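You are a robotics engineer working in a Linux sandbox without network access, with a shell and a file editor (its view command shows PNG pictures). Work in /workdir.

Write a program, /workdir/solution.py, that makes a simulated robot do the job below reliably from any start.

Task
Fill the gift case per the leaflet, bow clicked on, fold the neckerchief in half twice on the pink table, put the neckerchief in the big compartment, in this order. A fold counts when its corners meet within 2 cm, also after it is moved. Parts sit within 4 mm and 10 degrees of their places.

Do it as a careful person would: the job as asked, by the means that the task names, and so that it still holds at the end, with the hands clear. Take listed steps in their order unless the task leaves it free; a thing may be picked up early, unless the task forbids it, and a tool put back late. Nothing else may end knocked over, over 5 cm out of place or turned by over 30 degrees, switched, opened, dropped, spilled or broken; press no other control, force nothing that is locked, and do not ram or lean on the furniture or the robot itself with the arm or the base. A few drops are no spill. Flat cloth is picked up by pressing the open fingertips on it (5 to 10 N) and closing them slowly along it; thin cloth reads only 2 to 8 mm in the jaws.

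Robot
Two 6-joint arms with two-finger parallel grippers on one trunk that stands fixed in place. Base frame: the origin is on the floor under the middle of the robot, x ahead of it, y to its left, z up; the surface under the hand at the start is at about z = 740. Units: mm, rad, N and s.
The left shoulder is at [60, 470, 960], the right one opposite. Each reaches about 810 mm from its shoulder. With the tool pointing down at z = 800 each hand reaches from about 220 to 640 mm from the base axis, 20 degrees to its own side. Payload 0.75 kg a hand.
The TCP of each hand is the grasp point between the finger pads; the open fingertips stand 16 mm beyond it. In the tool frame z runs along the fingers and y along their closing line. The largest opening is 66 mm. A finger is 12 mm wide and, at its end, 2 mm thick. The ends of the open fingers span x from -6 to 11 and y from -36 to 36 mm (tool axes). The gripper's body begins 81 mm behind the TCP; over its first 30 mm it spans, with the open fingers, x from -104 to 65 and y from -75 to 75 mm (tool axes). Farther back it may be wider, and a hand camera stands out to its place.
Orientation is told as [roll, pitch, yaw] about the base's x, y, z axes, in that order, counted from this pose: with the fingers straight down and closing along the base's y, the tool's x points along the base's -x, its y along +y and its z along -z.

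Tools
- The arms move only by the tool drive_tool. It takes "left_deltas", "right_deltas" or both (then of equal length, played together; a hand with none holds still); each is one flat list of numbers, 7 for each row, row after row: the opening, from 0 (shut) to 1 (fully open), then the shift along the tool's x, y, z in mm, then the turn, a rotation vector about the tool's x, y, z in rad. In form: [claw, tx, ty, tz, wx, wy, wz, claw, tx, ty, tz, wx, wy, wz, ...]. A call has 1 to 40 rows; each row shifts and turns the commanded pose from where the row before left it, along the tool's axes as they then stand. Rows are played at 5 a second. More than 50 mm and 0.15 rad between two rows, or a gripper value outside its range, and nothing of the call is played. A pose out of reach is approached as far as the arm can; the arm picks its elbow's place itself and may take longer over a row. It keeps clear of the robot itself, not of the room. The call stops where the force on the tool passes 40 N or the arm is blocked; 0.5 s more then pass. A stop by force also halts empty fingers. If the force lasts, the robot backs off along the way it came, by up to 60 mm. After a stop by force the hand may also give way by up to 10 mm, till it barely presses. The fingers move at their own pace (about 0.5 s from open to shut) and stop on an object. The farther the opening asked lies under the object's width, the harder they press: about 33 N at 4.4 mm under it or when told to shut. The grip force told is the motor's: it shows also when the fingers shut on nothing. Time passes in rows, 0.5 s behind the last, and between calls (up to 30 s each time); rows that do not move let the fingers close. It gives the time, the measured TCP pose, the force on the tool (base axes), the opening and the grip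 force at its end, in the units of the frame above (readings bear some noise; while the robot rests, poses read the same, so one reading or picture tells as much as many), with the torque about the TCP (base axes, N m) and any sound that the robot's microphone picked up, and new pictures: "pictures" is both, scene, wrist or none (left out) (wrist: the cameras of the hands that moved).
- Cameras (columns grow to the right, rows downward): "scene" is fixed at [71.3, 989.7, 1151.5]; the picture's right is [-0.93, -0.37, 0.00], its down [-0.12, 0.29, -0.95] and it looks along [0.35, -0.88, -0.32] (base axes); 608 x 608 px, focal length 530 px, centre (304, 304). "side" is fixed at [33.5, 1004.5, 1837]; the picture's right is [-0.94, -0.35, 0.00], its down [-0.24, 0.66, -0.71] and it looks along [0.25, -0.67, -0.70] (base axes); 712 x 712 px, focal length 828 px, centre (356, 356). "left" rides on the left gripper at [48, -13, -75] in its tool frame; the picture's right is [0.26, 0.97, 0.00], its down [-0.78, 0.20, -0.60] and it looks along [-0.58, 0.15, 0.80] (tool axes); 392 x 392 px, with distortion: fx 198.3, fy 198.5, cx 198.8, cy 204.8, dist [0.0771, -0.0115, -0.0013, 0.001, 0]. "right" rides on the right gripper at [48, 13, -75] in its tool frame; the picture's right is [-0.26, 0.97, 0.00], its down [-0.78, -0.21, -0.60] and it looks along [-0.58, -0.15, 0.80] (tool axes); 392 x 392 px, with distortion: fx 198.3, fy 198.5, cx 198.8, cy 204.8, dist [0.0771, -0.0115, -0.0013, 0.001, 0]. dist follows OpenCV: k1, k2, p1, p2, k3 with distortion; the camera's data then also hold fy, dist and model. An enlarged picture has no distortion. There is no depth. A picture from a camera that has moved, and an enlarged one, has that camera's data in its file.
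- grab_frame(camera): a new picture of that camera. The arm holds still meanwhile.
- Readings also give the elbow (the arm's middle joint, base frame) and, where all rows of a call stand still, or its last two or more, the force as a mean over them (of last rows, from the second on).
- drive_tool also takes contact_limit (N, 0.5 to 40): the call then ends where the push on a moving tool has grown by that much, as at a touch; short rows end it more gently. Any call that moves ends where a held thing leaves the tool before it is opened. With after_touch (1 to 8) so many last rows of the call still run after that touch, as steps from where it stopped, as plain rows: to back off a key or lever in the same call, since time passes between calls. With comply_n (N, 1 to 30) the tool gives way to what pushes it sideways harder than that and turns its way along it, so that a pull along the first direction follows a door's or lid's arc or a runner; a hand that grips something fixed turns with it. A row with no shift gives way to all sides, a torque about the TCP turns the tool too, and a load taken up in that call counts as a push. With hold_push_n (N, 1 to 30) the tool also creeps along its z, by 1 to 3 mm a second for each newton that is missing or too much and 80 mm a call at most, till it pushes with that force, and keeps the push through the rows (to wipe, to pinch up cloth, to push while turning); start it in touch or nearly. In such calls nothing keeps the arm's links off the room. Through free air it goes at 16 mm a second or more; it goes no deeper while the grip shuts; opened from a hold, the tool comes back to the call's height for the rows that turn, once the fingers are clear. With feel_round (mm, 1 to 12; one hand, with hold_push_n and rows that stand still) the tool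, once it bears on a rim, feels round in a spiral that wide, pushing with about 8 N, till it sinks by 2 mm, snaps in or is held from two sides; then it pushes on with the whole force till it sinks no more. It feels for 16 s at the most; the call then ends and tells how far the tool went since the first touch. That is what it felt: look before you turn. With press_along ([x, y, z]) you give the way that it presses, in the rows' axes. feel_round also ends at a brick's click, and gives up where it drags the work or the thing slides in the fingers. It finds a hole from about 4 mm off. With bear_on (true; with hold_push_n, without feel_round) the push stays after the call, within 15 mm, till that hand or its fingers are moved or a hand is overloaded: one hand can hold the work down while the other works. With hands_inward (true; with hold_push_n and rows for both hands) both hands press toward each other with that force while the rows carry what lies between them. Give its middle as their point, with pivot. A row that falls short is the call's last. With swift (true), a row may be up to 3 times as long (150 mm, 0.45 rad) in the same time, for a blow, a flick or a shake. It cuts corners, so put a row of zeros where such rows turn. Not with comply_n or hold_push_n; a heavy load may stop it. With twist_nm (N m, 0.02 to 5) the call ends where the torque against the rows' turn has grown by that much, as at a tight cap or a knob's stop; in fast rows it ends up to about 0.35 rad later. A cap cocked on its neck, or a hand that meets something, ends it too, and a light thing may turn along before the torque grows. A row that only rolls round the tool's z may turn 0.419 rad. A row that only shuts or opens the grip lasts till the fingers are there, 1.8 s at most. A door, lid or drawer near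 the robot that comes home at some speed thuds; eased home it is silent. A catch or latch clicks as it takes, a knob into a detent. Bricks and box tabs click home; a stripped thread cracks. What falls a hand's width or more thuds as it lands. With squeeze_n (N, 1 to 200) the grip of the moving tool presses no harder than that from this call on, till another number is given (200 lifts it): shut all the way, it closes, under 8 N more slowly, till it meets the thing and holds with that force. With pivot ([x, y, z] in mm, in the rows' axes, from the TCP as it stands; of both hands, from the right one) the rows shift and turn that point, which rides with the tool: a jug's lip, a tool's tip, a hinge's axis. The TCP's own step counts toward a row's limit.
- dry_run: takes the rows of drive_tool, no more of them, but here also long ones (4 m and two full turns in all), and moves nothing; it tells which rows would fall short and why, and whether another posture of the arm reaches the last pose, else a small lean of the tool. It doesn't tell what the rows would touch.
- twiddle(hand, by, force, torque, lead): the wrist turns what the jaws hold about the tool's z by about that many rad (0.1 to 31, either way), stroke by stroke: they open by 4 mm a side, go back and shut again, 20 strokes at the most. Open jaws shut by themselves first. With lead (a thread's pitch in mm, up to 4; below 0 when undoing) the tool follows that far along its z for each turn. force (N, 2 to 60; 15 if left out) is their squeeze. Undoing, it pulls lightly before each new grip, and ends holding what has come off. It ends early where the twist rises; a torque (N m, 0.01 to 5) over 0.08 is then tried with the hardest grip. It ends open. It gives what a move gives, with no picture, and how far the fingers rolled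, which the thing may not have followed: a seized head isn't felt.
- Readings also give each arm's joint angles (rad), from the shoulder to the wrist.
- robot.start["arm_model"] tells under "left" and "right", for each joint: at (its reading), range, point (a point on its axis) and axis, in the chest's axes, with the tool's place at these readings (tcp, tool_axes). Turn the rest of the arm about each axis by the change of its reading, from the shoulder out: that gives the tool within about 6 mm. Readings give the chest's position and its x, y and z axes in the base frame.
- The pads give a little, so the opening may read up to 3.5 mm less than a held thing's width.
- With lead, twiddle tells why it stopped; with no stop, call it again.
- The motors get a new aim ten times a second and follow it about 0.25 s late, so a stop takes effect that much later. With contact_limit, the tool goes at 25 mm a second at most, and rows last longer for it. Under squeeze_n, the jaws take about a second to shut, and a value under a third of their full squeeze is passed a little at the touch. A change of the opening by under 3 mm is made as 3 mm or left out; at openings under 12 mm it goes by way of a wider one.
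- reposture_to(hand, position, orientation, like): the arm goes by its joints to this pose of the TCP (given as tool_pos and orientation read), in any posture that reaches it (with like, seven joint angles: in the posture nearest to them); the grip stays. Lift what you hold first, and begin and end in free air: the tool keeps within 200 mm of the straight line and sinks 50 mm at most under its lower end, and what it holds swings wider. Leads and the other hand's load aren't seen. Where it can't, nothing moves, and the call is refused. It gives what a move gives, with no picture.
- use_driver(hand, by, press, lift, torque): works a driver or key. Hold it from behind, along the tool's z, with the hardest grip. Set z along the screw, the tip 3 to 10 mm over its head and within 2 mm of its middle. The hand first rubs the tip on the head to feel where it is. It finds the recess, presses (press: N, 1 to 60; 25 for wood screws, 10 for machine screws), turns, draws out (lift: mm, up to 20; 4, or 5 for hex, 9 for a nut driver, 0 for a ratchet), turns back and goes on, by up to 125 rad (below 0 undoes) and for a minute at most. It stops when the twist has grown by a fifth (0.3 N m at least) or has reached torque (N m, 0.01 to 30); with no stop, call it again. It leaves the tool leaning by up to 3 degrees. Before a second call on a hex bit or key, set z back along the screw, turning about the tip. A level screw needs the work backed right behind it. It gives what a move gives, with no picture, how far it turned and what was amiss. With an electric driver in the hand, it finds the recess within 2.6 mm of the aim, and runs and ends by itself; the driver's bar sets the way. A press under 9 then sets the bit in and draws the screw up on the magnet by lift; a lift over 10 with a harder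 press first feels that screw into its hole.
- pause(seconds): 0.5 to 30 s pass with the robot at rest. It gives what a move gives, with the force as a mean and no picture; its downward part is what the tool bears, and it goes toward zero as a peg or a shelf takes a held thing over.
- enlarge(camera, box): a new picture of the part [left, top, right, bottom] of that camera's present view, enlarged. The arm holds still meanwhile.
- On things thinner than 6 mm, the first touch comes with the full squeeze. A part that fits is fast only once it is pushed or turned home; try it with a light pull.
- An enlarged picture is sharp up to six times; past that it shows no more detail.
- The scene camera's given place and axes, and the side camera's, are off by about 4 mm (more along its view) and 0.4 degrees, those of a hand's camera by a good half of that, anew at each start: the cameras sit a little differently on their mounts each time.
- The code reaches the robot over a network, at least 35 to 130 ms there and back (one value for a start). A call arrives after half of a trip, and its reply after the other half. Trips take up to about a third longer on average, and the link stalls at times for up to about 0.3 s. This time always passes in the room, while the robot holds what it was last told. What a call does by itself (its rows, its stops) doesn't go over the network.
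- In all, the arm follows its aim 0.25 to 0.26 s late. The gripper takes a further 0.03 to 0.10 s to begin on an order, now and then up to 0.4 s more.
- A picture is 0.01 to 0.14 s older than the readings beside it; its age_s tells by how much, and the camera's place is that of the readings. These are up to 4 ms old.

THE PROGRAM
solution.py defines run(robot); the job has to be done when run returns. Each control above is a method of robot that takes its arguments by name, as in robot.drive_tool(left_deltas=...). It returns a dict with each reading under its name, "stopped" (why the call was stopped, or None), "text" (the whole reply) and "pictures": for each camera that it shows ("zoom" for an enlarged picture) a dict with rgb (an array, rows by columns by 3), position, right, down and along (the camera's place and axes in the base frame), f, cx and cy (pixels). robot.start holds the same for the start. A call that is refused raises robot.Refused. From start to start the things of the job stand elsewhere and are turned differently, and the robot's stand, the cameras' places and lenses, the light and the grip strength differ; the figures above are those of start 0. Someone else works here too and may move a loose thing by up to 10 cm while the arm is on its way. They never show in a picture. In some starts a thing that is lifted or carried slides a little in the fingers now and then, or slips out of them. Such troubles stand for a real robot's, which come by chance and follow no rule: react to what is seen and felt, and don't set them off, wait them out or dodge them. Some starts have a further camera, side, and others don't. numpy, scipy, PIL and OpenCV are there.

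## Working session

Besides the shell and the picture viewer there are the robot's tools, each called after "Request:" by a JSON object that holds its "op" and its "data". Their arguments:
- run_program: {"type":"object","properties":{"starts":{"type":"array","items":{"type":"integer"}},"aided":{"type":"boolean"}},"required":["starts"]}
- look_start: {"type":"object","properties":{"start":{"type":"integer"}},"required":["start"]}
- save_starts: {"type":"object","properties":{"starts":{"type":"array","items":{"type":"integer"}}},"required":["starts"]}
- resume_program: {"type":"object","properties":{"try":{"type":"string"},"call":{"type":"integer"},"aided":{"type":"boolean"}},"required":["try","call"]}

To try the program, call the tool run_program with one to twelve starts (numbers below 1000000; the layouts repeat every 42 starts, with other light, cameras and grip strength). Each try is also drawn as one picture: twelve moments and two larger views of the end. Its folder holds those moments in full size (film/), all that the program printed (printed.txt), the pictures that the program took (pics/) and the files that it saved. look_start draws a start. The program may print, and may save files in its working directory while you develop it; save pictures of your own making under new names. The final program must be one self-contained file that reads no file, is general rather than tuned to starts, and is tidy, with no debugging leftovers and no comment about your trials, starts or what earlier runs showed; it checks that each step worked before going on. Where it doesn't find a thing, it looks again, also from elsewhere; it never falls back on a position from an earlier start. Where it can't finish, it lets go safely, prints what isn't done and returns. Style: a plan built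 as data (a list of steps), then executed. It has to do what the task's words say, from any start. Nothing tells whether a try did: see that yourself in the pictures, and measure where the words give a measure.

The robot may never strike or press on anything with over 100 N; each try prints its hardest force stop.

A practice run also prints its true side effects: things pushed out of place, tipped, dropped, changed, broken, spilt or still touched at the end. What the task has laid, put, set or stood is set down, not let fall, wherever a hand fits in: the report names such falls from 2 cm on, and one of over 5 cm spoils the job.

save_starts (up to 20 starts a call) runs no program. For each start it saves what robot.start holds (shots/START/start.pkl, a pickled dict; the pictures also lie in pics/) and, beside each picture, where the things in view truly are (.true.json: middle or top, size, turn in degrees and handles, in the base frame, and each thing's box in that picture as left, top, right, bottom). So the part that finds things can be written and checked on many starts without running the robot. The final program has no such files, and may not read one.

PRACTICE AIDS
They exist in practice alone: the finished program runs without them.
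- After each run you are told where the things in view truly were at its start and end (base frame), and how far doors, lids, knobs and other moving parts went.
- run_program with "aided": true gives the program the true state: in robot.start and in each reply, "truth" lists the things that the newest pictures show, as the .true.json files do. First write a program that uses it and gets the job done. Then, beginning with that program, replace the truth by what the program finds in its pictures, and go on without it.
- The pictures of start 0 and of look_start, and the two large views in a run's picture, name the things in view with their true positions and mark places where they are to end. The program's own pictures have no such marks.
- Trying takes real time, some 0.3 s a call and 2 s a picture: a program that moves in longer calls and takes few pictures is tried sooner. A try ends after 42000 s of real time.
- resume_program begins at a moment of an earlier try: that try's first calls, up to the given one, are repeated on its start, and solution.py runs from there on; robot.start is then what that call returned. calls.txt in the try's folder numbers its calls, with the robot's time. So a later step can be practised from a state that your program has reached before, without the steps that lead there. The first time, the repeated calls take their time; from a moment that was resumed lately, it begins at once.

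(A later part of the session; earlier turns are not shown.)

```bash
cd /workdir && cat src/s5_arm.py src/sa_sight.py src/sz_plan.py src/dev.py; cat tools/b.sh tools/o.sh
```

```text
# ---------------------------------------------------------------------------------------------
# Moving an arm
# ---------------------------------------------------------------------------------------------

class Arm:
    """Drives one soft arm: each joint is aimed past its goal by its sag and its friction."""
    SAG = np.array([0, -0.0025, -0.0015, -0.024, -0.005, 0])
    PLAY = np.array([0.0018, 0.0023, 0.001, 0.0024, 0.003, 0.0025])
    PLAY_PER_LOAD = np.array([0, 0.0015, 0.0013, 0, 0.004, 0])
    GIVE = 0.0028  # rad for each N m

    def __init__(self, robot, belief, side):
        self.robot, self.side, self.sign, self.tool = robot, side, np.sign(SHOULDERS[side][1]), Tool(belief, side)
        self.hand = Node(belief, self.tool, np.eye(4), np.zeros(6), name=side + " hand")
        self.grip, self.bias, self.held, self.heard = FULL_OPENING, np.zeros(6), None, ""
        self.read(robot.start)
        self.command, self.in_step = self.tool.joints, False

    def read(self, reply):
        if self.hand.shape is None or abs(reply[self.side + "_opening"] - self.tool.opening) > 0.05:
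            self.hand.shape = fingers(reply[self.side + "_opening"])
        self.tool.read(reply)
        self.force = np.array(reply[self.side + "_ft_force"])
        self.heard += str(reply.get("heard", ""))

    def pose(self):
        return self.tool.pose()

    def shapes(self):
        frames = self.tool.frames()
        return [(shape, frames[link]) for link, shape in [*ARM_SHAPES.items(), (5, self.hand.shape)]]

    def tip(self):
        return apply(self.pose(), FINGERTIP)

    def reaches(self, pose, margin=0.03):
        joints = self.tool.readings_at(pose)
        return bool((joints > JOINT_MIN + margin).all() and (joints < JOINT_MAX - margin).all())

    def friction(self, joints):
        """The middle and half the width of the band of commands in which the joints stay there."""
        load = gravity_torques(link_frames(self.side, joints))
        return joints + self.bias + self.SAG * load, self.PLAY + self.PLAY_PER_LOAD * abs(load)

    def aims(self, path):
        """Commands that first take up the play and then lead the joints along the path."""
        middle, play = self.friction(self.tool.joints)
        lead, last, aims = np.clip((self.command - middle) / play, -1, 1), self.tool.joints, []
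        for joints in path:
            lead = np.clip(lead + (joints - last) / 0.001, -1, 1)
            if not aims:
                aims.append(middle + 0.8 * lead * play)
            middle, play = self.friction(joints)
            aims.append(middle + lead * play)
            last = joints
        return np.clip(aims, JOINT_MIN - 0.1 * (JOINT_MIN > 0), JOINT_MAX)

    def follow(self, path, grips=None, learn=0.0, **options):
        drive({self: path}, {self: grips}, learn, **options)

    def move(self, pose, step=8.0, learn=0.0, **options):
        """Goes in a straight line, by step mm a row."""
        self.follow([self.tool.readings_at(p) for p in line(self.pose(), pose, step)], learn=learn, **options)

    def settle(self, pose, tolerance=1.2, point=FINGERTIP, height=4.5):
        """Lines the point of the tool up over its goal.  It sinks with each try, to keep the play on one side."""
        for attempt in range(5):
            goal = within_reach(self, raised(pose, height * (1 - attempt / 4)))
            self.move(goal, learn=0.5 if attempt else 0.75)
            miss = apply(self.pose(), point) - apply(goal, point)
            if norm(miss * (1, 1, 0.5)) < tolerance * (1 + attempt / 5):
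                break
        note("settle", attempt, miss, turn_of(self.pose() @ inv(goal)) * 1e3)  # DEV

    def push(self, force, path=None):
        """Pushes on what the hand touches with the given force, and keeps that up along the poses of a path."""
        def bent(joints, share=1.0):
            frames = link_frames(self.side, joints)
            axes, origins = joint_axes(frames)
            return joints + share * self.GIVE * np.cross(axes, frames[-1][:3, 3] - origins) @ force / 1000

        if path is None:
            self.follow([bent(self.tool.joints, share) for share in (0.4, 0.7, 1, 1)])
        else:
            self.follow([bent(self.tool.readings_at(pose)) for pose in path])

    def set_grip(self, opening, **options):
        self.grip = opening
        self.read(self.robot.drive_tool(**{self.side + "_deltas": [opening / FULL_OPENING] + [0] * 6}, **options))

    def resync(self):
        """Makes the robot's commanded pose equal to ours again; in free air only."""
        self.command, self.in_step = np.clip(self.friction(self.tool.joints)[0], JOINT_MIN, JOINT_MAX), True
        pose = link_frames(self.side, self.command)[-1]
        angles = Rotation.from_matrix((pose @ TOOL_DOWN)[:3, :3]).as_euler("xyz")
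        self.read(self.robot.reposture_to(hand=self.side, position=pose[:3, 3].tolist(), orientation=angles.tolist()))


def drive(paths, grips, learn=0.0, **options):
    """Plays equally long paths of joint readings on one or both arms, with an opening for each step if given.

    learn is how much of the final miss goes into the arms' bias.
    """
    rows = {arm: [] for arm in paths}
    for k, aims in enumerate(zip(*[arm.aims(path) for arm, path in paths.items()])):
        legs = [[link_frames(arm.side, joints)[-1] for joints in (arm.command, aim)] for arm, aim in zip(paths, aims)]
        count = max(len(line(*leg, 48, 0.145)) for leg in legs)
        for arm, aim, (start, end) in zip(paths, aims, legs):
            arm.command = aim
            if k and grips.get(arm) is not None:
                arm.grip = grips[arm][k - 1]
            shift, turn = (inv(start) @ end)[:3, 3] / count, turn_of(inv(start) @ end) / count
            rows[arm] += [[arm.grip / FULL_OPENING, *apply(frame(turn=-turn * i), shift), *turn] for i in range(count)]
    play(rows, **options)
    for arm, path in paths.items():
        arm.bias = np.clip(arm.bias + learn * (path[-1] - arm.tool.joints), -0.025, 0.025)


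def play(rows, **options):
    """Sends equally many rows of drive_tool to one or both arms."""
    robot, count = next((arm.robot, len(own)) for arm, own in rows.items())
    for first in range(0, count, 40):
        deltas = {arm.side + "_deltas": np.ravel(own[first:first + 40]).tolist() for arm, own in rows.items()}
        reply = robot.drive_tool(**deltas, **options)
        for arm in rows:
            arm.grip = deltas[arm.side + "_deltas"][-7] * FULL_OPENING
            arm.read(reply)
        record(reply)  # DEV
        if reply["stopped"] or "now the measured one" in reply["text"] or "out of reach" in reply["text"]:
            for arm in rows:
                arm.command, arm.in_step = arm.tool.joints, False
            raise Trouble("the arm was stopped")


# ---------------------------------------------------------------------------------------------
# Seeing the cloth.  In its frame the next crease runs along y and an open edge lies at -y.
# ---------------------------------------------------------------------------------------------

def closed(mask):
    return cv2.morphologyEx(np.uint8(mask), cv2.MORPH_CLOSE, cv2.getStructuringElement(cv2.MORPH_ELLIPSE, (11, 11))) > 0


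def silhouette(world, views, level):
    """The points at that level which all views take for cloth, and those of them on its rim."""
    steps, centre = np.arange(-320, 321, 2.0), world.cloth.pose()[:3, 3]
    grid = np.stack(np.meshgrid(centre[0] + steps, centre[1] + steps, [level + 2]), -1)[:, :, 0]
    seen = free = np.zeros(grid.shape[:2], bool)
    for view in views:
        at = np.float32(view.project(grid))
        depth = np.minimum(cast(view, view.arms + world.scene(world.cloth)[1:], view.grid(130))[0], 1e4)
        depth = sample(cv2.erode(np.float32(depth.reshape(130, 130)), np.ones((3, 3))), at / view.size * 130 - 0.5)
        hidden = ~view.shows(at, 2) | (depth < 0.95 * norm(grid - view.pose[:3, 3], axis=2))
        red, blue, _ = np.moveaxis(sample(view.tints, at), -1, 0)
        purple = (blue > 0.17) & (abs(red - 0.4) < 0.24) & ~hidden
        seen, free = seen | closed(purple), free | ~closed(purple | hidden)
    _, labels, stats, _ = cv2.connectedComponentsWithStats(cv2.morphologyEx(np.uint8(seen & ~free), cv2.MORPH_OPEN, None))
    mask = (labels > 0) & (stats[labels, cv2.CC_STAT_AREA] > 250)
    draw_silhouette(views, grid, mask, free)  # DEV
    return grid[mask], grid[mask & (cv2.dilate(np.uint8(free), None) > 0)]


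def edge_of(rim, axis, sign, span):
    """The line through the rim's points on one side, within a span along it: (slope, offset)."""
    rim = rim[(rim[:, 1 - axis] > span[0]) & (rim[:, 1 - axis] < span[1]) & (sign * rim[:, axis] > 0)]
    if len(rim) < 6:
        raise Trouble("an edge of the neckerchief is hidden")
    along, out = rim[:, 1 - axis], rim[:, axis]
    edge = 0, np.median(out)
    for scale in (12, 6, 4, 4):
        edge = np.polyfit(along, out, 1, w=1 / (1 + ((out - np.polyval(edge, along)) / scale) ** 2))
    return edge


def outline_cloth(world, views, level=TABLE_Z):
    """Fits a rectangle to the folded cloth, by its open edge and the corners at that."""
    cloth, (area, rim) = world.cloth, silhouette(world, views, level)
    if len(area) < 1500:
        raise Trouble("the neckerchief is not to be seen")
    centre, size, angle = cv2.minAreaRect(np.float32(area[:, :2]))
    poses = [frame((*centre, level), (0, 0, np.radians(angle) + k * QUARTER)) for k in range(4)
             if size[k % 2] > 0.65 * size[1 - k % 2]]
    pose = max(poses, key=lambda option: option[:3, 0] @ cloth.pose()[:3, 0])
    x, y, _ = apply(inv(pose), area).max(0)
    pose = pose @ yawed(np.clip(edge_of(apply(inv(pose), rim), 1, -1, (22 - x, x - 22))[0], -0.2, 0.2))
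    own = apply(inv(pose), rim)
    xs = [np.polyval(edge_of(own, 0, sign, (14 - y, 0.3 * y)), 25 - y) for sign in (-1, 1)]
    ys = [edge_of(own, 1, sign, (-45, 45))[1] for sign in (-1, 1)]
    cloth.put(None, pose @ frame((np.mean(xs), np.mean(ys), 0)), np.zeros(6))
    cloth.shape = sheet(np.ptp(xs), np.ptp(ys))
    cloth.fill = len(area) * 4 / np.prod(size)
    note("OUTLINE", cloth.pose()[:2, 3], np.degrees(heading(cloth.pose()[:, 0])), 2 * cloth.shape.high[:2], np.array(size), cloth.fill)  # DEV


def look_at_cloth(world, arm, level=TABLE_Z):
    """Measures the cloth from above both of its long edges."""
    cloth, views = world.cloth, []
    lookouts = [[cloth.pose() @ hand_at((0, way * y, 200), way * QUARTER, -0.25) for y in (-40, 80)] for way in (1, -1)]
    arm.grip = FULL_OPENING
    for pose in min(lookouts, key=lambda poses: sum(strain(arm, pose, 0) for pose in poses)):
        travel(world, arm, within_reach(arm, pose))
        views.append(world.picture(arm.side))
    outline_cloth(world, views, level)


def find_corner(world, arm, guess, way, behind=45):
    """The frame guess, shifted to the cloth's corner that points the given way (signs of x and y)."""
    own = apply(inv(guess), silhouette(world, [world.picture(arm.side)], TABLE_Z - 1)[0])[:, :2] * way
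    own = own[((own > (-behind, -70)) & (own < 60)).all(1)]
    if len(own) < 40:
        raise Trouble("a corner of the neckerchief is not to be seen")
    own = own[norm(own - own[own.sum(1).argmax()], axis=1) < 28]
    return guess @ frame((*(np.percentile(own, 98, axis=0) + 1) * way, 0))




# ---------------------------------------------------------------------------------------------
# The plan
# ---------------------------------------------------------------------------------------------

CELL_X = -108.25
INTO_SLOTS = [(0, 0, 34), (0, 0, 21)]
ALONG_DIVIDER = [(-3, 0, 41), (-3, 0, 35), (1.4, 0, 33.5), (1.4, 0, 26), (0, 0, 21)]
INTO_CELL = [(0, 0, 42), (0, 0, 10)]
PLAN = [
    ("look round", survey, ()),
    ("draw the case near", draw_case_near, ()),
    ("long divider", fit_part, (LONG, Place((-79, 0, FLOOR + 19), QUARTER, INTO_SLOTS, (1.5, 2.5)))),
    *[("short divider", fit_part, (SHORT, Place((CELL_X, y, FLOOR + 19), 0, ALONG_DIVIDER, (0, 1.3))))
      for y in (-50, 0, 50)],
    ("incense box", fit_part, (INCENSE, Place((CELL_X, -75.5, FLOOR + 39), 0, INTO_CELL))),
    ("soap box", fit_part, (SOAP, Place((CELL_X, 75.5, FLOOR + 39), 0, INTO_CELL))),
    ("amber oil bottle", fit_part, (AMBER, Place((CELL_X, -25, FLOOR + 45), 0, INTO_CELL))),
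    ("rose water bottle", fit_part, (ROSE, Place((CELL_X, 25, FLOOR + 45), 0, INTO_CELL))),
    ("greeting card", fit_part,
     (GREETING, Place((PIN_X, CLIP_Y, RIM + 23), QUARTER, [(0, 0, 16), (0, 0, 5)], (1.5, 0)))),
    ("bow", fit_part, (RIBBON, Place((PIN_X, 0, RIM + 12), 0, [(0, 0, 11), (0, 0, 2)], (1.5, 1.5), clicks=True))),
]
TRIES = 6


def carry_out(world, name, action, arguments):
    """Repeats a step till its own checks pass; tells whether they did."""
    for _ in range(TRIES):
        try:
            let_go(world)
            action(world, *arguments)
            return True
        except (Trouble, world.robot.Refused) as trouble:
            print(f"{name}: {trouble}")
            note("TROUBLE", trouble)  # DEV
    return False


import contextlib, pickle, time, os, traceback
np.set_printoptions(precision=2, suppress=True, linewidth=200)
DEV = dict(n=0, t=0.0, moves=[], draw=True, dir='.', last=None)


def note(*words):
    print('%.0f' % DEV['t'], *[('%.2f' % w if isinstance(w, (float, np.floating)) else w.round(1) if isinstance(w, np.ndarray) and w.dtype.kind == 'f' else w) for w in words])


def record(reply):
    DEV['t'] = reply['time_s']
    if reply['stopped'] or 'short' in reply['text'] or 'measured one' in reply['text']:
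        note('STOP', [l[:40] + l[40:].split('as the arm can')[-1][:90] for l in reply['text'].split('\n') if 'stopped in' in l or 'reach' in l])


def trace(view, node, outline, share):
    if not DEV['draw']:
        return
    if not hasattr(view, 'im'):
        DEV['n'] += 1
        view.id = DEV['n']
        view.im = np.clip(view.rgb[..., ::-1], 0, 255).astype(np.uint8).copy()
        view.k = 0
    if len(outline) >= 12:
        view.pose = view.camera.pose()
        off, q = outline.match(2)
        for u, g in zip(outline.pixels, q):
            cv2.circle(view.im, tuple(np.round(u * 16).astype(int)), 6, (0, 255, 0) if g > 0.25 else (255, 255, 0), -1, cv2.LINE_AA, 4)
        view.k += 1
        cv2.putText(view.im, '%s %.2f' % (node.name, share), (3, 14 + 12 * view.k), 0, 0.4, (255, 255, 255), 1)
    cv2.imwrite('%s/v%03d_%s.jpg' % (DEV['dir'], view.id, view.camera.name), view.im, [1, 92])


class Recorder:
    def __init__(self, robot):
        self.robot, self.start, self.Refused, self.log, self.truth = robot, robot.start, robot.Refused, [('start', {}, robot.start)], {}

    def __getattr__(self, name):
        def call(**k):
            r = getattr(self.robot, name)(**k)
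            self.log.append((name, k, r))
            if r.get('truth'):
                new = {t['name'] for t in r['truth']}
                same = DEV.get('truth_t') == DEV['t']
                DEV['truth'] = r['truth'] + [t for t in DEV.get('truth') or [] if t['name'] not in new or (same and t['centre'] not in [u.get('centre') for u in r['truth']] if 'centre' in t else False)]
                DEV['truth_t'] = DEV['t']
            return r
        return call


def devrun(main):
    def go(robot):
        rec = Recorder(robot)
        with contextlib.redirect_stdout(open('out.txt', 'w', buffering=1)):
            try:
                t = time.time()
                main(rec)
            except Exception:
                print(traceback.format_exc())
            finally:
                print('real', time.time() - t, 'cpu', time.process_time())
                pickle.dump(DEV['moves'], open('moves.pkl', 'wb'))
                pickle.dump(DEV.get('shots'), open('shots.pkl', 'wb'))
                pickle.dump([(n, k, {a: ({c: {d: e for d, e in p.items() if d != 'rgb'} for c, p in b.items()} if a == 'pictures' else b) for a, b in r.items()}) for n, k, r in rec.log], open('log.pkl', 'wb'))
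    return go


def compare(world, names=None):
    tr = DEV.get('truth') or []
    c = [t for t in tr if t['name'] == 'gift case']
    if not c:
        return
    M = frame((*c[0]['centre'][:2], 740), (0, 0, np.radians(c[0]['yaw'] + 90))) @ inv(world.case.pose())
    out = []
    for p in world.things:
        T = M @ p.pose()
        ts = [t for t in tr if t['name'] == p.name]
        if names and (p.name not in names or p is not next(x for x in world.parts if x.name == p.name and not x.place)):
            continue
        if ts:
            t = min(ts, key=lambda t: norm(T[:3, 3] - t['centre']))
            n = 360 / getattr(getattr(p, 'kind', None), 'symmetry', 4)
            out.append('%s %s %.0f' % (p.name[:5], (T[:3, 3] - t['centre']).round(1), 0 if n < 20 else (np.degrees(heading(T[:, 0])) - t.get('yaw', 0) + 45) % 90 - 45))
        else:
            out.append('%s @%s %.0f' % (p.name[:7], T[:3, 3].round(), np.degrees(heading(T[:, 0]))))
    note('ERR', '; '.join(out), 'MISSING', [p.name for p in world.parts if p not in world.things])


def snap(world):
    nodes = list(world.cameras.values()) + [a.hand for a in world.arms.values()] + [world.case] + world.racks + world.parts
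    nodes += [n for n in world.things if n not in nodes]
    nodes = [n for n in nodes if isinstance(n, Node)]
    ref = lambda p: None if p is None else p.side if isinstance(p, Tool) else nodes.index(p)
    shapes = {id(v): k for k, v in globals().items() if isinstance(v, Shape)}
    kinds = {id(v): k for k, v in globals().items() if isinstance(v, Kind)}
    places = [a[1] for _, _, a in PLAN if len(a) == 2]
    return dict(mean=world.belief.mean.copy(), cov=world.belief.cov.astype(np.float64), t=DEV['t'], truth=DEV.get('truth'),
                nodes=[dict(name=n.name, parent=ref(n.parent), anchor=n.anchor, slots=n.slots, shape=shapes.get(id(n.shape)), kind=kinds.get(id(getattr(n, 'kind', None))),
                            place=places.index(n.place) if getattr(n, 'place', None) in places else None, thing=n in world.things) for n in nodes],
                arms={s: (a.tool.joints, 0, a.tool.opening, a.grip, ref(a.held) if isinstance(a.held, Node) else None) for s, a in world.arms.items()})


def _develop(self, name, picture, old=World.develop):
    view = old(self, name, picture)
    view.shot = dict(call=len(getattr(self.robot, 'log', [])) - 1, camera=name, fits=[])
    DEV.setdefault('shots', []).append(view.shot)
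    view.shot['state'] = snap(self)
    return view


def _fit(self, views, node, *a, old=World.fit, **k):
    for view in views:
        if hasattr(view, 'shot') and not view.shot['fits']:
            view.shot['state'] = snap(self)
    share = old(self, views, node, *a, **k)
    for view in views:
        if hasattr(view, 'shot'):
            view.shot['fits'].append((int(node.slots[0]), node.name, share))
    return share


World.develop, World.fit = _develop, _fit


def true_misfit(part, place):
    tr = DEV.get('truth') or []
    c = [t for t in tr if t['name'] == 'gift case']
    ts = [t for t in tr if t['name'] == part.name]
    if not c or not ts:
        return None
    M = inv(frame((*c[0]['centre'][:2], 740), (0, 0, np.radians(c[0]['yaw'] + 90))))
    t = min(ts, key=lambda t: norm(apply(M, t['centre']) - place.local[:3, 3]))
    return '%s yaw %s tilt %s case %s %s' % ((apply(M, t['centre']) - place.local[:3, 3]).round(1), t['yaw'], t.get('tilt'), c[0]['centre'][:2], c[0]['yaw'])


def all_steps(robot, first=0, last=99):
    world = DEV['world'] = World(robot)
    for name, f, a in PLAN[:2] + PLAN[max(first, 2):last]:
        note('STEP', name)
        if not carry_out(world, name, f, a):
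            return note('FAILED', name)


def see(world, tag='', cams=None, r=None):
    """dev: true corners, and a zoomed picture round them"""
    c = DEV.get('corners')
    pts = None if c is None else np.r_[c + 60, c - 60, [a.tip() for a in world.arms.values() if norm(a.tip() - c.mean(0)) < 330] or c] if r is None else r
    for cam in cams or world.fixed_cameras[-1:]:
        v = world.picture(cam, pts)
        DEV['k'] = DEV.get('k', 0) + 1
        cv2.imwrite('c%02d_%s.jpg' % (DEV['k'], tag), np.clip(v.rgb[..., ::-1], 0, 255).astype(np.uint8))
    t = [t for t in DEV.get('truth') or [] if t['name'] == 'neckerchief']
    if t:
        t = t[0]
        c = DEV['corners'] = np.array(t['own_corners'], float)
        note('SEE', tag, (c - (0, 0, 740)).astype(int).tolist(), t.get('lies_open'), t['top_z'] - 740, [a.tool.opening for a in world.arms.values()], {k: v for k, v in t.items() if k not in ('name', 'centre', 'corners', 'top_z', 'own_corners', 'lies_open', 'box')})
        return c


def variant():
    for k in range(99):
        try:
            os.mkdir('/workdir/tmp/var/%d' % k)
            note('VARIANT', k)
            return k
        except FileExistsError:
            pass


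def grips(world, arms, gs, **k):
    r = world.robot.drive_tool(**{a.side + '_deltas': [v for g in gs for v in (g / 66, *[0] * 6)] for a in arms}, **k)
    for a in arms:
        a.read(r)
        a.grip = gs[-1]


def top(world, cam='right'):
    t = [t for t in world.robot.grab_frame(camera=cam)['truth'] if t['name'] == 'neckerchief'][0]
    DEV['corners'] = np.array(t['own_corners'], float)
    return int(t['top_z'] - 740)


def draw_silhouette(views, grid, mask, free):
    ims = [np.uint8(np.clip(sample(v.rgb, v.project(grid))[..., ::-1], 0, 255)) * v.shows(v.project(grid))[..., None] for v in views]
    ims = [cv2.resize(i, None, fx=2, fy=2) for i in ims]
    for i in ims:
        cv2.drawContours(i, cv2.findContours(cv2.resize(np.uint8(mask), None, fx=2, fy=2), cv2.RETR_LIST, cv2.CHAIN_APPROX_NONE)[0], -1, (0, 255, 0), 1)
    DEV['k'] = DEV.get('k', 0) + 1
    cv2.imwrite('s%02d.jpg' % DEV['k'], np.hstack([i[110:-110, 110:-110][::-1] for i in ims]))
# build dev solution with a main from stdin
rm -rf tmp/var; mkdir tmp/var; cat src/s*.py src/dev.py > solution.py; cat >> solution.py; echo 'run = devrun(main)' >> solution.py; python3 -c "exec(open('solution.py').read())"
n=$(ls runs | tail -1 | cut -d_ -f1); for d in runs/${n}_*; do echo == $d; grep -E "$1" $d/out.txt | cut -c1-${2:-400}; grep -A30 Traceback $d/out.txt | grep -v "^ *[~^]" | tail -5 | head -3; done
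```

```bash
cd /workdir && cat src/s1_geometry.py src/s6_world.py src/s7_routes.py src/s8_parts.py
```

```text
"""Fill the gift case, fold the neckerchief twice and lay it in the big compartment.

All things are known by shape and colour only.  Their places, and the errors of the arms and
cameras, are estimated together from outlines in the pictures.  Units: mm, rad, N.
"""
import copy
import functools
import itertools

import cv2
import numpy as np
from numpy.linalg import inv, norm
from scipy.spatial import ConvexHull
from scipy.spatial.transform import Rotation

# ---------------------------------------------------------------------------------------------
# Geometry and kinematics
# ---------------------------------------------------------------------------------------------

TABLE_Z = 740.0
UP = np.array([0.0, 0.0, 1.0])
TOOL_DOWN = np.diag([-1.0, 1.0, -1.0, 1.0])
FINGERTIP = np.array([4.5, 0.0, 16.0])
FULL_OPENING = 66.0

SHOULDERS = {"left": np.array([60.0, 470.0, 960.0]), "right": np.array([60.0, -470.0, 960.0])}
LINKS = np.array([[0, 0, 0], [0, 0, 0], [59.5, 0, 300], [0, 0, 0], [0, 0, 300], [0, 0, 199.75]])
AXES = np.eye(3)[[2, 1, 1, 2, 1, 2]]
JOINT_MIN = np.array([-3.05, -1.81, 0.45, -3.05, 0.15, -3.05])
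JOINT_MAX = np.array([3.05, 1.22, 2.9, 3.05, 2.19, 3.05])


class Trouble(Exception):
    """A step did not work out."""


def frame(shift=(0, 0, 0), turn=(0, 0, 0)):
    pose = np.eye(4)
    pose[:3, :3] = cv2.Rodrigues(np.array(turn, float))[0]
    pose[:3, 3] = shift
    return pose


def yawed(angle):
    return frame(turn=(0, 0, angle))


def raised(pose, height):
    return frame((0, 0, height)) @ pose


def apply(pose, points):
    return np.asarray(points, float) @ pose[:3, :3].T + pose[:3, 3]


def turn_of(pose):
    return Rotation.from_matrix(pose[:3, :3]).as_rotvec()


def heading(vector):
    return np.arctan2(vector[1], vector[0])


def unit(vector):
    return vector / (norm(vector, axis=-1, keepdims=True) + 1e-12)


def between(start, end, count):
    """Evenly spaced poses after start, up to end."""
    shift, turn = end[:3, 3] - start[:3, 3], turn_of(inv(start) @ end)
    return [frame(shift * k / count) @ start @ frame(turn=turn * k / count) for k in range(1, count + 1)]


def line(start, end, step, turn_step=0.1):
    shift, turn = end[:3, 3] - start[:3, 3], turn_of(inv(start) @ end)
    return between(start, end, int(max(norm(shift) / step, norm(turn) / turn_step)) + 1)


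def link_frames(side, joints):
    frames = [frame(SHOULDERS[side])]
    for link, axis, angle in zip(LINKS, AXES, joints):
        frames.append(frames[-1] @ frame(link, axis * angle))
    return frames[1:]


def joints_for(side, pose):
    """Elbow-up joint angles for a tool pose; beyond reach the arm comes out straight."""
    wrist = pose[:3, 3] - LINKS[5, 2] * pose[:3, 2] - SHOULDERS[side]
    upper, fore, crank = norm(LINKS[2]), LINKS[4, 2], np.arctan2(LINKS[2, 0], LINKS[2, 2])
    bend = np.arccos(np.clip((wrist @ wrist - upper ** 2 - fore ** 2) / (2 * upper * fore), -1, 1))
    waist = heading(wrist)
    shoulder = (np.arctan2(norm(wrist[:2]), wrist[2]) - crank
                - np.arctan2(fore * np.sin(bend), upper + fore * np.cos(bend)))
    elbow = bend + crank
    rest = (yawed(waist) @ frame(turn=(0, shoulder + elbow, 0))).T @ pose
    return np.array([waist, shoulder, elbow, heading(rest[:, 2]), np.arccos(np.clip(rest[2, 2], -1, 1)),
                     np.arctan2(rest[2, 1], -rest[2, 0])])


def joint_axes(frames):
    return np.array([f[:3, :3] @ axis for f, axis in zip(frames, AXES)]), np.array([f[:3, 3] for f in frames])


def gravity_torques(frames):
    axes, origins = joint_axes(frames)
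    torques = np.zeros(6)
    for link, mass, centre in ((1, 0.8, (20, 0, 220)), (3, 0.7, (0, 0, 170)), (5, 0.9, (-10, 0, -110))):
        arms = apply(frames[link], centre) - origins
        torques[:link + 1] += (9.81e-3 * mass * (arms[:, 0] * axes[:, 1] - arms[:, 1] * axes[:, 0]))[:link + 1]
    return torques


# ---------------------------------------------------------------------------------------------
# The workplace as the robot knows it
# ---------------------------------------------------------------------------------------------

def surface_points(shape, spacing):
    """Points along all edges of a shape."""
    starts, ends = shape.points[shape.edges[:, 0]], shape.points[shape.edges[:, 1]]
    points = np.vstack([np.linspace(a, b, int(norm(b - a) / spacing) + 2) for a, b in zip(starts, ends)])
    return points[np.unique((points / (spacing / 2)).round(), axis=0, return_index=True)[1]]


ARM_POINTS = {link: surface_points(ARM_SHAPES[link], 18) for link in (3, 5)}
FINGER_POINTS = surface_points(fingers(20), 9)


def hand_at(tip, yaw, lean=0.0, towards=None):
    """A tool pose by its fingertips' place; with lean they point out along the heading towards."""
    towards = yaw if towards is None else towards
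    return frame(tip, (0, 0, towards)) @ frame(turn=(0, -lean, 0)) @ yawed(yaw - towards) @ TOOL_DOWN @ frame(-FINGERTIP)


class World:
    def __init__(self, robot):
        self.robot, self.belief, self.dice = robot, Belief(), np.random.default_rng(0)
        self.arms = {side: Arm(robot, self.belief, side) for side in SHOULDERS}
        self.cameras, self.balances, self.first_views = {}, {}, {}
        self.case, self.cloth, self.racks, self.parts, self.things = None, None, [], [], []
        for name, picture in robot.start["pictures"].items():
            self.add_camera(name, picture)
        self.fixed_cameras = [name for name in self.cameras if name not in self.arms]

    def add_camera(self, name, picture):
        axes = Rotation.from_matrix(np.array([picture[key] for key in ("right", "down", "along")]).T)
        pose = frame(picture["position"], axes.as_rotvec())
        if name in self.arms:
            tool = self.arms[name].tool
            camera = Node(self.belief, tool, inv(tool.pose()) @ pose, (2.5, 2, 3.5, 0.004, 0.004, 0.004), name=name)
        else:
            camera = Node(self.belief, None, pose, (6, 6, 6, 0.006, 0.006, 0.006), name=name)
        view = View(picture, camera)
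        pixels = view.project(block(np.arange(230, 700, 10), np.arange(-450, 450, 10), [TABLE_Z]))
        colours = sample(view.rgb, pixels[view.shows(pixels)][None])[0]
        pink = (abs(tint(colours) - COLOURS["table"][0]) < (0.13, 0.18, 0.6)).all(1)
        self.cameras[name] = camera
        self.balances[name] = TABLE_RGB / np.median(colours[pink], 0) if pink.sum() > 50 else np.ones(3)
        self.first_views[name] = View(picture, camera, self.balances[name], self.arm_shapes())

    def add(self, name, shape):
        return Node(self.belief, None, np.eye(4), np.zeros(6), shape, name)

    def scene(self, without=None):
        """The things on the table and the furniture, as (shape, pose)."""
        return [(TABLE, np.eye(4)), (STAND, np.eye(4))] + [(node.shape, node.pose()) for node in self.things
                                                           if node is not without]

    def arm_shapes(self):
        return [entry for arm in self.arms.values() for entry in arm.shapes()]

    def develop(self, name, picture):
        """A view in which the known things have their usual brightness."""
        view = View(picture, self.cameras[name], self.balances[name], self.arm_shapes())
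        pixels = view.grid(24)
        colours, tints = cast(view, self.scene() + view.arms, pixels)[3], sample(view.tints, pixels[None])[0]
        excess = [0.0] * 10
        for colour, weight in (("table", 4), ("cream", 2), ("rack", 1), ("wood", 1), ("purple", 1)):
            misses = tints[colours == colour] - COLOURS[colour][0]
            excess += list(misses[norm(misses[:, :2], axis=1) < 0.12, 2]) * weight
        return View(picture, view.camera, self.balances[name] * np.exp(-1.1 * np.median(excess)), view.arms)

    def picture(self, name, points=None):
        """A new view from a camera, enlarged round the given points; None if it can't show them."""
        camera, whole = self.cameras[name], self.first_views[name]
        if points is None:
            return self.develop(name, self.robot.grab_frame(camera=name)["pictures"][name])
        pixels = whole.project(apply(whole.pose @ inv(camera.pose()), points))
        if not whole.shows(pixels).any():
            return None
        pixels = np.clip(pixels, 0, whole.size)
        width = int(np.clip(np.ptp(pixels, axis=0).max() * 1.1 + 16, whole.size[0] / 6, whole.size.min()))
        corner = np.clip((pixels.min(0) + pixels.max(0) - width) / 2, 0, whole.size - width).astype(int)
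        reply = self.robot.enlarge(camera=name, box=[*corner.tolist(), *(corner + width).tolist()])
        return self.develop(name, reply["pictures"]["zoom"])

    def pictures(self, arm, points=None):
        views = [self.picture(name, points) for name in self.fixed_cameras + [arm.side]]
        return [view for view in views if view]

    def fit(self, views, node, need=0.5):
        return fit(views, node, self.scene(node), self.dice, need)

    def choose(self, node, views, guesses, enough=np.inf):
        """Keeps the best confirmed of the guesses (bonus, pose or None for the present one, spread)."""
        before = best = (UNSEEN + 0.08, self.belief.mean, self.belief.cov, node.parent, node.anchor)
        for bonus, pose, spread in guesses:
            self.belief.mean, self.belief.cov = before[1].copy(), before[2].copy()
            node.parent, node.anchor = before[3:]
            if pose is None:
                node.loosen(spread)
            else:
                node.put(None, pose, spread)
            merit = bonus + self.fit(views, node, 0)
            note("candidate", node.name, node.pose()[:3, 3], bonus, merit - bonus)  # DEV
            if merit > best[0]:
                best = (merit, self.belief.mean, self.belief.cov, node.parent, node.anchor)
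            if best[0] > enough:
                break
        _, self.belief.mean, self.belief.cov, node.parent, node.anchor = best
        return best is not before

    def identify(self, node, views, candidates, spread):
        """Puts the node at one of the candidates (score, pose), if the views confirm it."""
        guesses = [(0.5 * score - 0.05, pose, spread) for score, pose in candidates
                   if score > max(0.04, 0.5 * candidates[0][0])]
        found = self.choose(node, views, guesses)
        if found and node not in self.things:
            self.things.append(node)
        return found

    def track(self, node, views, spread, scales=(1, 4, 4, 12)):
        """Measures a node again that has likely moved by the spread, but maybe by much more."""
        return self.choose(node, views, [(-0.03 * np.log(scale), None, np.multiply(spread, scale))
                                         for scale in scales], 0.7)


# ---------------------------------------------------------------------------------------------
# Finding a way
# ---------------------------------------------------------------------------------------------

class Room:
    """What one arm has to keep clear of."""

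    def __init__(self, world, arm, ignore=(), parked=False):
        self.arm = arm
        solids = [(TABLE, np.eye(4)), (STAND, np.eye(4))]
        solids += [(node.shape, node.pose()) for node in world.things if node not in ignore and node is not arm.held]
        solids += [entry for other in world.arms.values() if other is not arm and not parked for entry in other.shapes()]
        self.solids = [(shape, inv(pose)) for shape, pose in solids]

    def gap(self, points, enough=30.0):
        gap = enough
        for shape, inverse in self.solids:
            local = apply(inverse, points)
            local = local[((local > shape.low - gap) & (local < shape.high + gap)).all(1)]
            if len(local):
                gap = min(gap, shape.distances(local).min())
        return gap

    def arm_gap(self, pose):
        frames = link_frames(self.arm.side, joints_for(self.arm.side, pose))
        return self.gap(np.vstack([apply(frames[link], points) for link, points in ARM_POINTS.items()]))


def finger_points(opening):
    return FINGER_POINTS + np.sign(FINGER_POINTS) * (0, opening / 2 - 10, 0)


def within_reach(arm, pose):
    """The pose, shifted level towards or away from the shoulder as little as it takes."""
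    outwards = unit((pose[:3, 3] - LINKS[5, 2] * pose[:3, 2] - SHOULDERS[arm.side]) * (1, 1, 0))
    for shift in sorted(range(-400, 200, 5), key=abs):
        if arm.reaches(frame(outwards * shift) @ pose):
            return frame(outwards * shift) @ pose
    raise Trouble("out of reach")


def upright_hand(arm, tip, yaw, margin=0.08):
    """The least leaning pose that brings the fingertips there."""
    for lean in np.arange(0, 1.15, 0.04):
        pose = hand_at(tip, yaw, lean, heading(tip - SHOULDERS[arm.side]))
        if arm.reaches(pose, margin):
            return pose
    return None


def route(arm, goal, load, height, tuck):
    """Poses that lift the load to the height, swing it over, tucked in by so many mm, and lower it."""
    def lifted(pose):
        return raised(pose, max(0, TABLE_Z + height - apply(pose, load)[:, 2].min()))

    start = arm.pose()
    ends = [within_reach(arm, lifted(pose)) for pose in (start, goal)]
    first, last = (joints_for(arm.side, pose) for pose in ends)
    count = int(max(norm(ends[1][:3, 3] - ends[0][:3, 3]) / 35, abs(last - first).max() / 0.13, tuck / 12)) + 1
    swing = []
    for share in np.arange(1, count) / count:
        pose = link_frames(arm.side, first + (last - first) * share)[-1]
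        inwards = unit((SHOULDERS[arm.side] - pose[:3, 3]) * (1, 1, 0))
        swing.append(within_reach(arm, lifted(frame(inwards * tuck * np.sin(np.pi * share)) @ pose)))
    return line(start, ends[0], 22) + swing + ends[1:] + line(ends[1], goal, 18)


def travel(world, arm, goal):
    """Takes the hand to the goal, over and round whatever is in the way."""
    room, load = Room(world, arm), finger_points(max(arm.grip, arm.tool.opening))
    if arm.held:
        load = np.r_[load, apply(arm.held.local(), surface_points(arm.held.shape, 12))]

    def clearance(pose):
        return min(room.gap(apply(pose, load)), room.arm_gap(pose))

    wanted, routes = min(14, clearance(arm.pose()) - 1, clearance(goal) - 1), []
    lowest = 0 if norm((goal - arm.pose())[:2, 3]) < 20 else 62
    for tuck, height in itertools.product((0, 70, 140), (lowest, 90, 118, 170)):
        poses = route(arm, goal, load, height, tuck)
        routes.append((min(map(clearance, poses)), poses))
        if routes[-1][0] >= wanted:
            break
    gap, poses = max(routes, key=lambda entry: entry[0])
    if gap < min(wanted, 3) - 2:
        raise Trouble("no free way for the arm")
    arm.follow([arm.tool.readings_at(pose) for pose in poses])


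def park(world, arm):
    rest = hand_at(SHOULDERS[arm.side] * (1, 1.25, 1) + (250, 0, 0), 0)
    if norm(arm.pose()[:3, 3] - rest[:3, 3]) > 60:
        travel(world, arm, rest)


def make_way(world, arm):
    for other in world.arms.values():
        if other is not arm:
            park(world, other)


# ---------------------------------------------------------------------------------------------
# The parts and how they are found
# ---------------------------------------------------------------------------------------------

QUARTER = np.pi / 2


def spins(count, span=2 * np.pi):
    return np.arange(count) * span / count


class Kind:
    """A sort of part.  It is held across its y axis, with the fingertips at one of the grips (x, z)."""

    def __init__(self, name, shape, colour, symmetry, width, grips, squeeze, rocking=0.002):
        self.name, self.shape, self.colour, self.symmetry = name, shape, colour, symmetry
        self.width, self.grips, self.squeeze = width, grips, squeeze
        self.slip = np.array([1, 0.05 + 5 * rocking, 1, rocking, 0.025 + rocking, rocking])
        self.standing = frame((0, 0, -shape.low[2])), spins(36 // symmetry, 2 * np.pi / symmetry)
        self.lying = frame((0, 0, -shape.low[1]), (QUARTER, 0, 0)), spins(36)


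LONG = Kind("long divider", LONG_DIVIDER, "ply", 2, 5, [(22, 2)], 30)
SHORT = Kind("short divider", SHORT_DIVIDER, "ply", 2, 4, [(0, 2)], 30)
GREETING = Kind("greeting card", CARD, "card", 2, 2, [(0, 3)], 30)
SOAP = Kind("soap box", Shape([(centred(38, 38, 78), "green")]), "green", 4, 38, [(0, 15)], 12)
INCENSE = Kind("incense box", Shape([(centred(38, 38, 78), "blue")]), "blue", 4, 38, [(0, 15)], 12)
ROSE = Kind("rose water bottle", bottle("rose", "gold"), "rose", 24, 24.8, [(0, 25)], 25)
AMBER = Kind("amber oil bottle", bottle("amber", "black"), "amber", 24, 24.8, [(0, 25)], 25)
RIBBON = Kind("red bow", BOW, "red", 8, 38, [(0, -5)], 25, rocking=0.04)


# Fingertip places (ahead of the case, aside from it, height) and turns of the hand.
LOOKOUTS = ((-50, 40, 930, -0.2), (-120, -10, 865, -1.5), (40, 210, 980, -1.6), (50, 420, 990, -1.5),
            (-130, 250, 920, -1.0), (-60, 260, 980, 0.4))


def look_round(world, arm):
    """Views of this arm's half of the table; the case and the fingers in them calibrate the arm."""
    sign, case, views = np.sign(SHOULDERS[arm.side][1]), world.case.pose(), []
    make_way(world, arm)
    arm.grip = FULL_OPENING
    for x, y, z, yaw in LOOKOUTS:
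        travel(world, arm, within_reach(arm, hand_at((case[0, 3] + x, case[1, 3] + sign * y, z), sign * yaw)))
        view = world.picture(arm.side)
        world.track(world.case, [view], np.zeros(6))
        world.fit([view], arm.hand)
        views.append(view.keep())
    return views


def find_case(world):
    views = [world.first_views[name] for name in world.fixed_cameras + list(world.arms)]
    world.case = world.add("gift case", CASE)
    facing_leaflet = [(np.eye(4), np.radians(np.arange(-80, 81, 10)))]
    for _ in range(2):
        candidates = TableMap(views).find(CASE, ["cream", "wood"], facing_leaflet, 2)
        if world.identify(world.case, views[:-2], candidates * 3, on_table(20, 0.12)):
            return
        for arm in world.arms.values():
            park(world, arm)
        views = [world.picture(name) for name in world.fixed_cameras + list(world.arms)]
    raise Trouble("the gift case is not to be seen")


def free_slots(world, part):
    """The rack slots that the part can stand in, as (rack, pose in it)."""
    row = (-54, -18, 18, 54)
    shape, offsets = {LONG: (LONG_RACK, [0]), SHORT: (SHORT_RACK, row), GREETING: (SHORT_RACK, row)}.get(part.kind, (0, ()))
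    taken = [other.pose() for other in world.parts if other is not part and other in world.things]
    slots = [(rack, frame((0, y, FLOOR - part.shape.low[2]))) for rack in world.racks if rack.shape is shape for y in offsets]
    return [(rack, pose) for rack, pose in slots if all(norm((rack.pose() @ pose - other)[:3, 3]) > 15 for other in taken)]


def colour_share(world, views, part, pose):
    """How much of the part's colour shows where it would be seen at that pose."""
    seen = []
    for view in views:
        outline = Outline(view, part.shape, pose, world.scene(part) + view.arms, 60)
        if len(outline):
            inside = outline.pixels - 1.8 * outline.normals
            seen += list(view.chance(inside[None], part.kind.colour, "table")[0])
    return np.sum(seen) / (len(seen) + 10)


def find_part(world, part, table):
    """Searches the racks and the whole table top."""
    kind = part.kind
    taken = [other.pose()[:3, 3] for other in world.parts if other is not part and other in world.things]
    racked = [rack.pose() @ pose for rack, pose in free_slots(world, part)]
    racked = [(colour_share(world, table.views, part, pose) - 0.2, pose) for pose in racked]
    if racked and world.identify(part, table.views, [max(racked, key=lambda entry: entry[0])], on_table(1, 0.01)):
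        return True
    loose = [(score, pose) for score, pose in table.find(kind.shape, [kind.colour], [kind.standing])
             if all(norm(pose[:2, 3] - place[:2]) > 20 for place in taken)]
    if kind.symmetry in (4, 8):
        loose += [(score, pose @ yawed(np.pi / kind.symmetry)) for score, pose in loose[:1]]
    return world.identify(part, table.views, loose, on_table(5, 1.2 / kind.symmetry if kind.symmetry > 2 else 0.08))


def survey(world):
    for arm in world.arms.values():
        arm.resync()
    find_case(world)
    views = [world.first_views[name] for name in world.fixed_cameras]
    for side in ("right", "left"):
        views += look_round(world, world.arms[side])
    views[:len(world.fixed_cameras)] = [world.picture(name) for name in world.fixed_cameras]
    take_stock(world, views)


def search_for_parts(world):
    """Looks round again for the parts that have gone missing."""
    for side in ("left", "right"):
        missing = [part for part in world.parts if part not in world.things]
        if missing:
            views = look_round(world, world.arms[side]) + [world.picture(name) for name in world.fixed_cameras]
            table = TableMap(views, world.scene()[2:])
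            for part in missing:
                find_part(world, part, table)


def take_stock(world, views):
    table = TableMap(views, world.scene()[2:])
    for name, shape, colour, yaws, spread in (("leaflet", LEAFLET, "paper", np.radians(np.arange(-40, 41, 8)), 15),
                                              ("long rack", LONG_RACK, "rack", spins(18, np.pi), 6),
                                              ("short rack", SHORT_RACK, "rack", spins(18, np.pi), 6),
                                              ("neckerchief", CLOTH, "purple", spins(15, QUARTER), 8)):
        node = world.add(name, shape)
        if not world.identify(node, views, table.find(shape, [colour], [(np.eye(4), yaws)]), on_table(spread, 0.08)):
            note("MISSING", name)  # DEV
            continue
        if colour == "rack":
            world.racks.append(node)
        elif shape is CLOTH:
            world.cloth = node
        table = TableMap(views, world.scene()[2:])
        node.loosen(on_table(0.5, 0.003))
    for kind in (SOAP, INCENSE, ROSE, AMBER, RIBBON, SHORT, SHORT, SHORT, GREETING, LONG):
        part = world.add(kind.name, kind.shape)
        part.kind, part.place = kind, None
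        world.parts.append(part)
        find_part(world, part, table)
    compare(world)  # DEV
```

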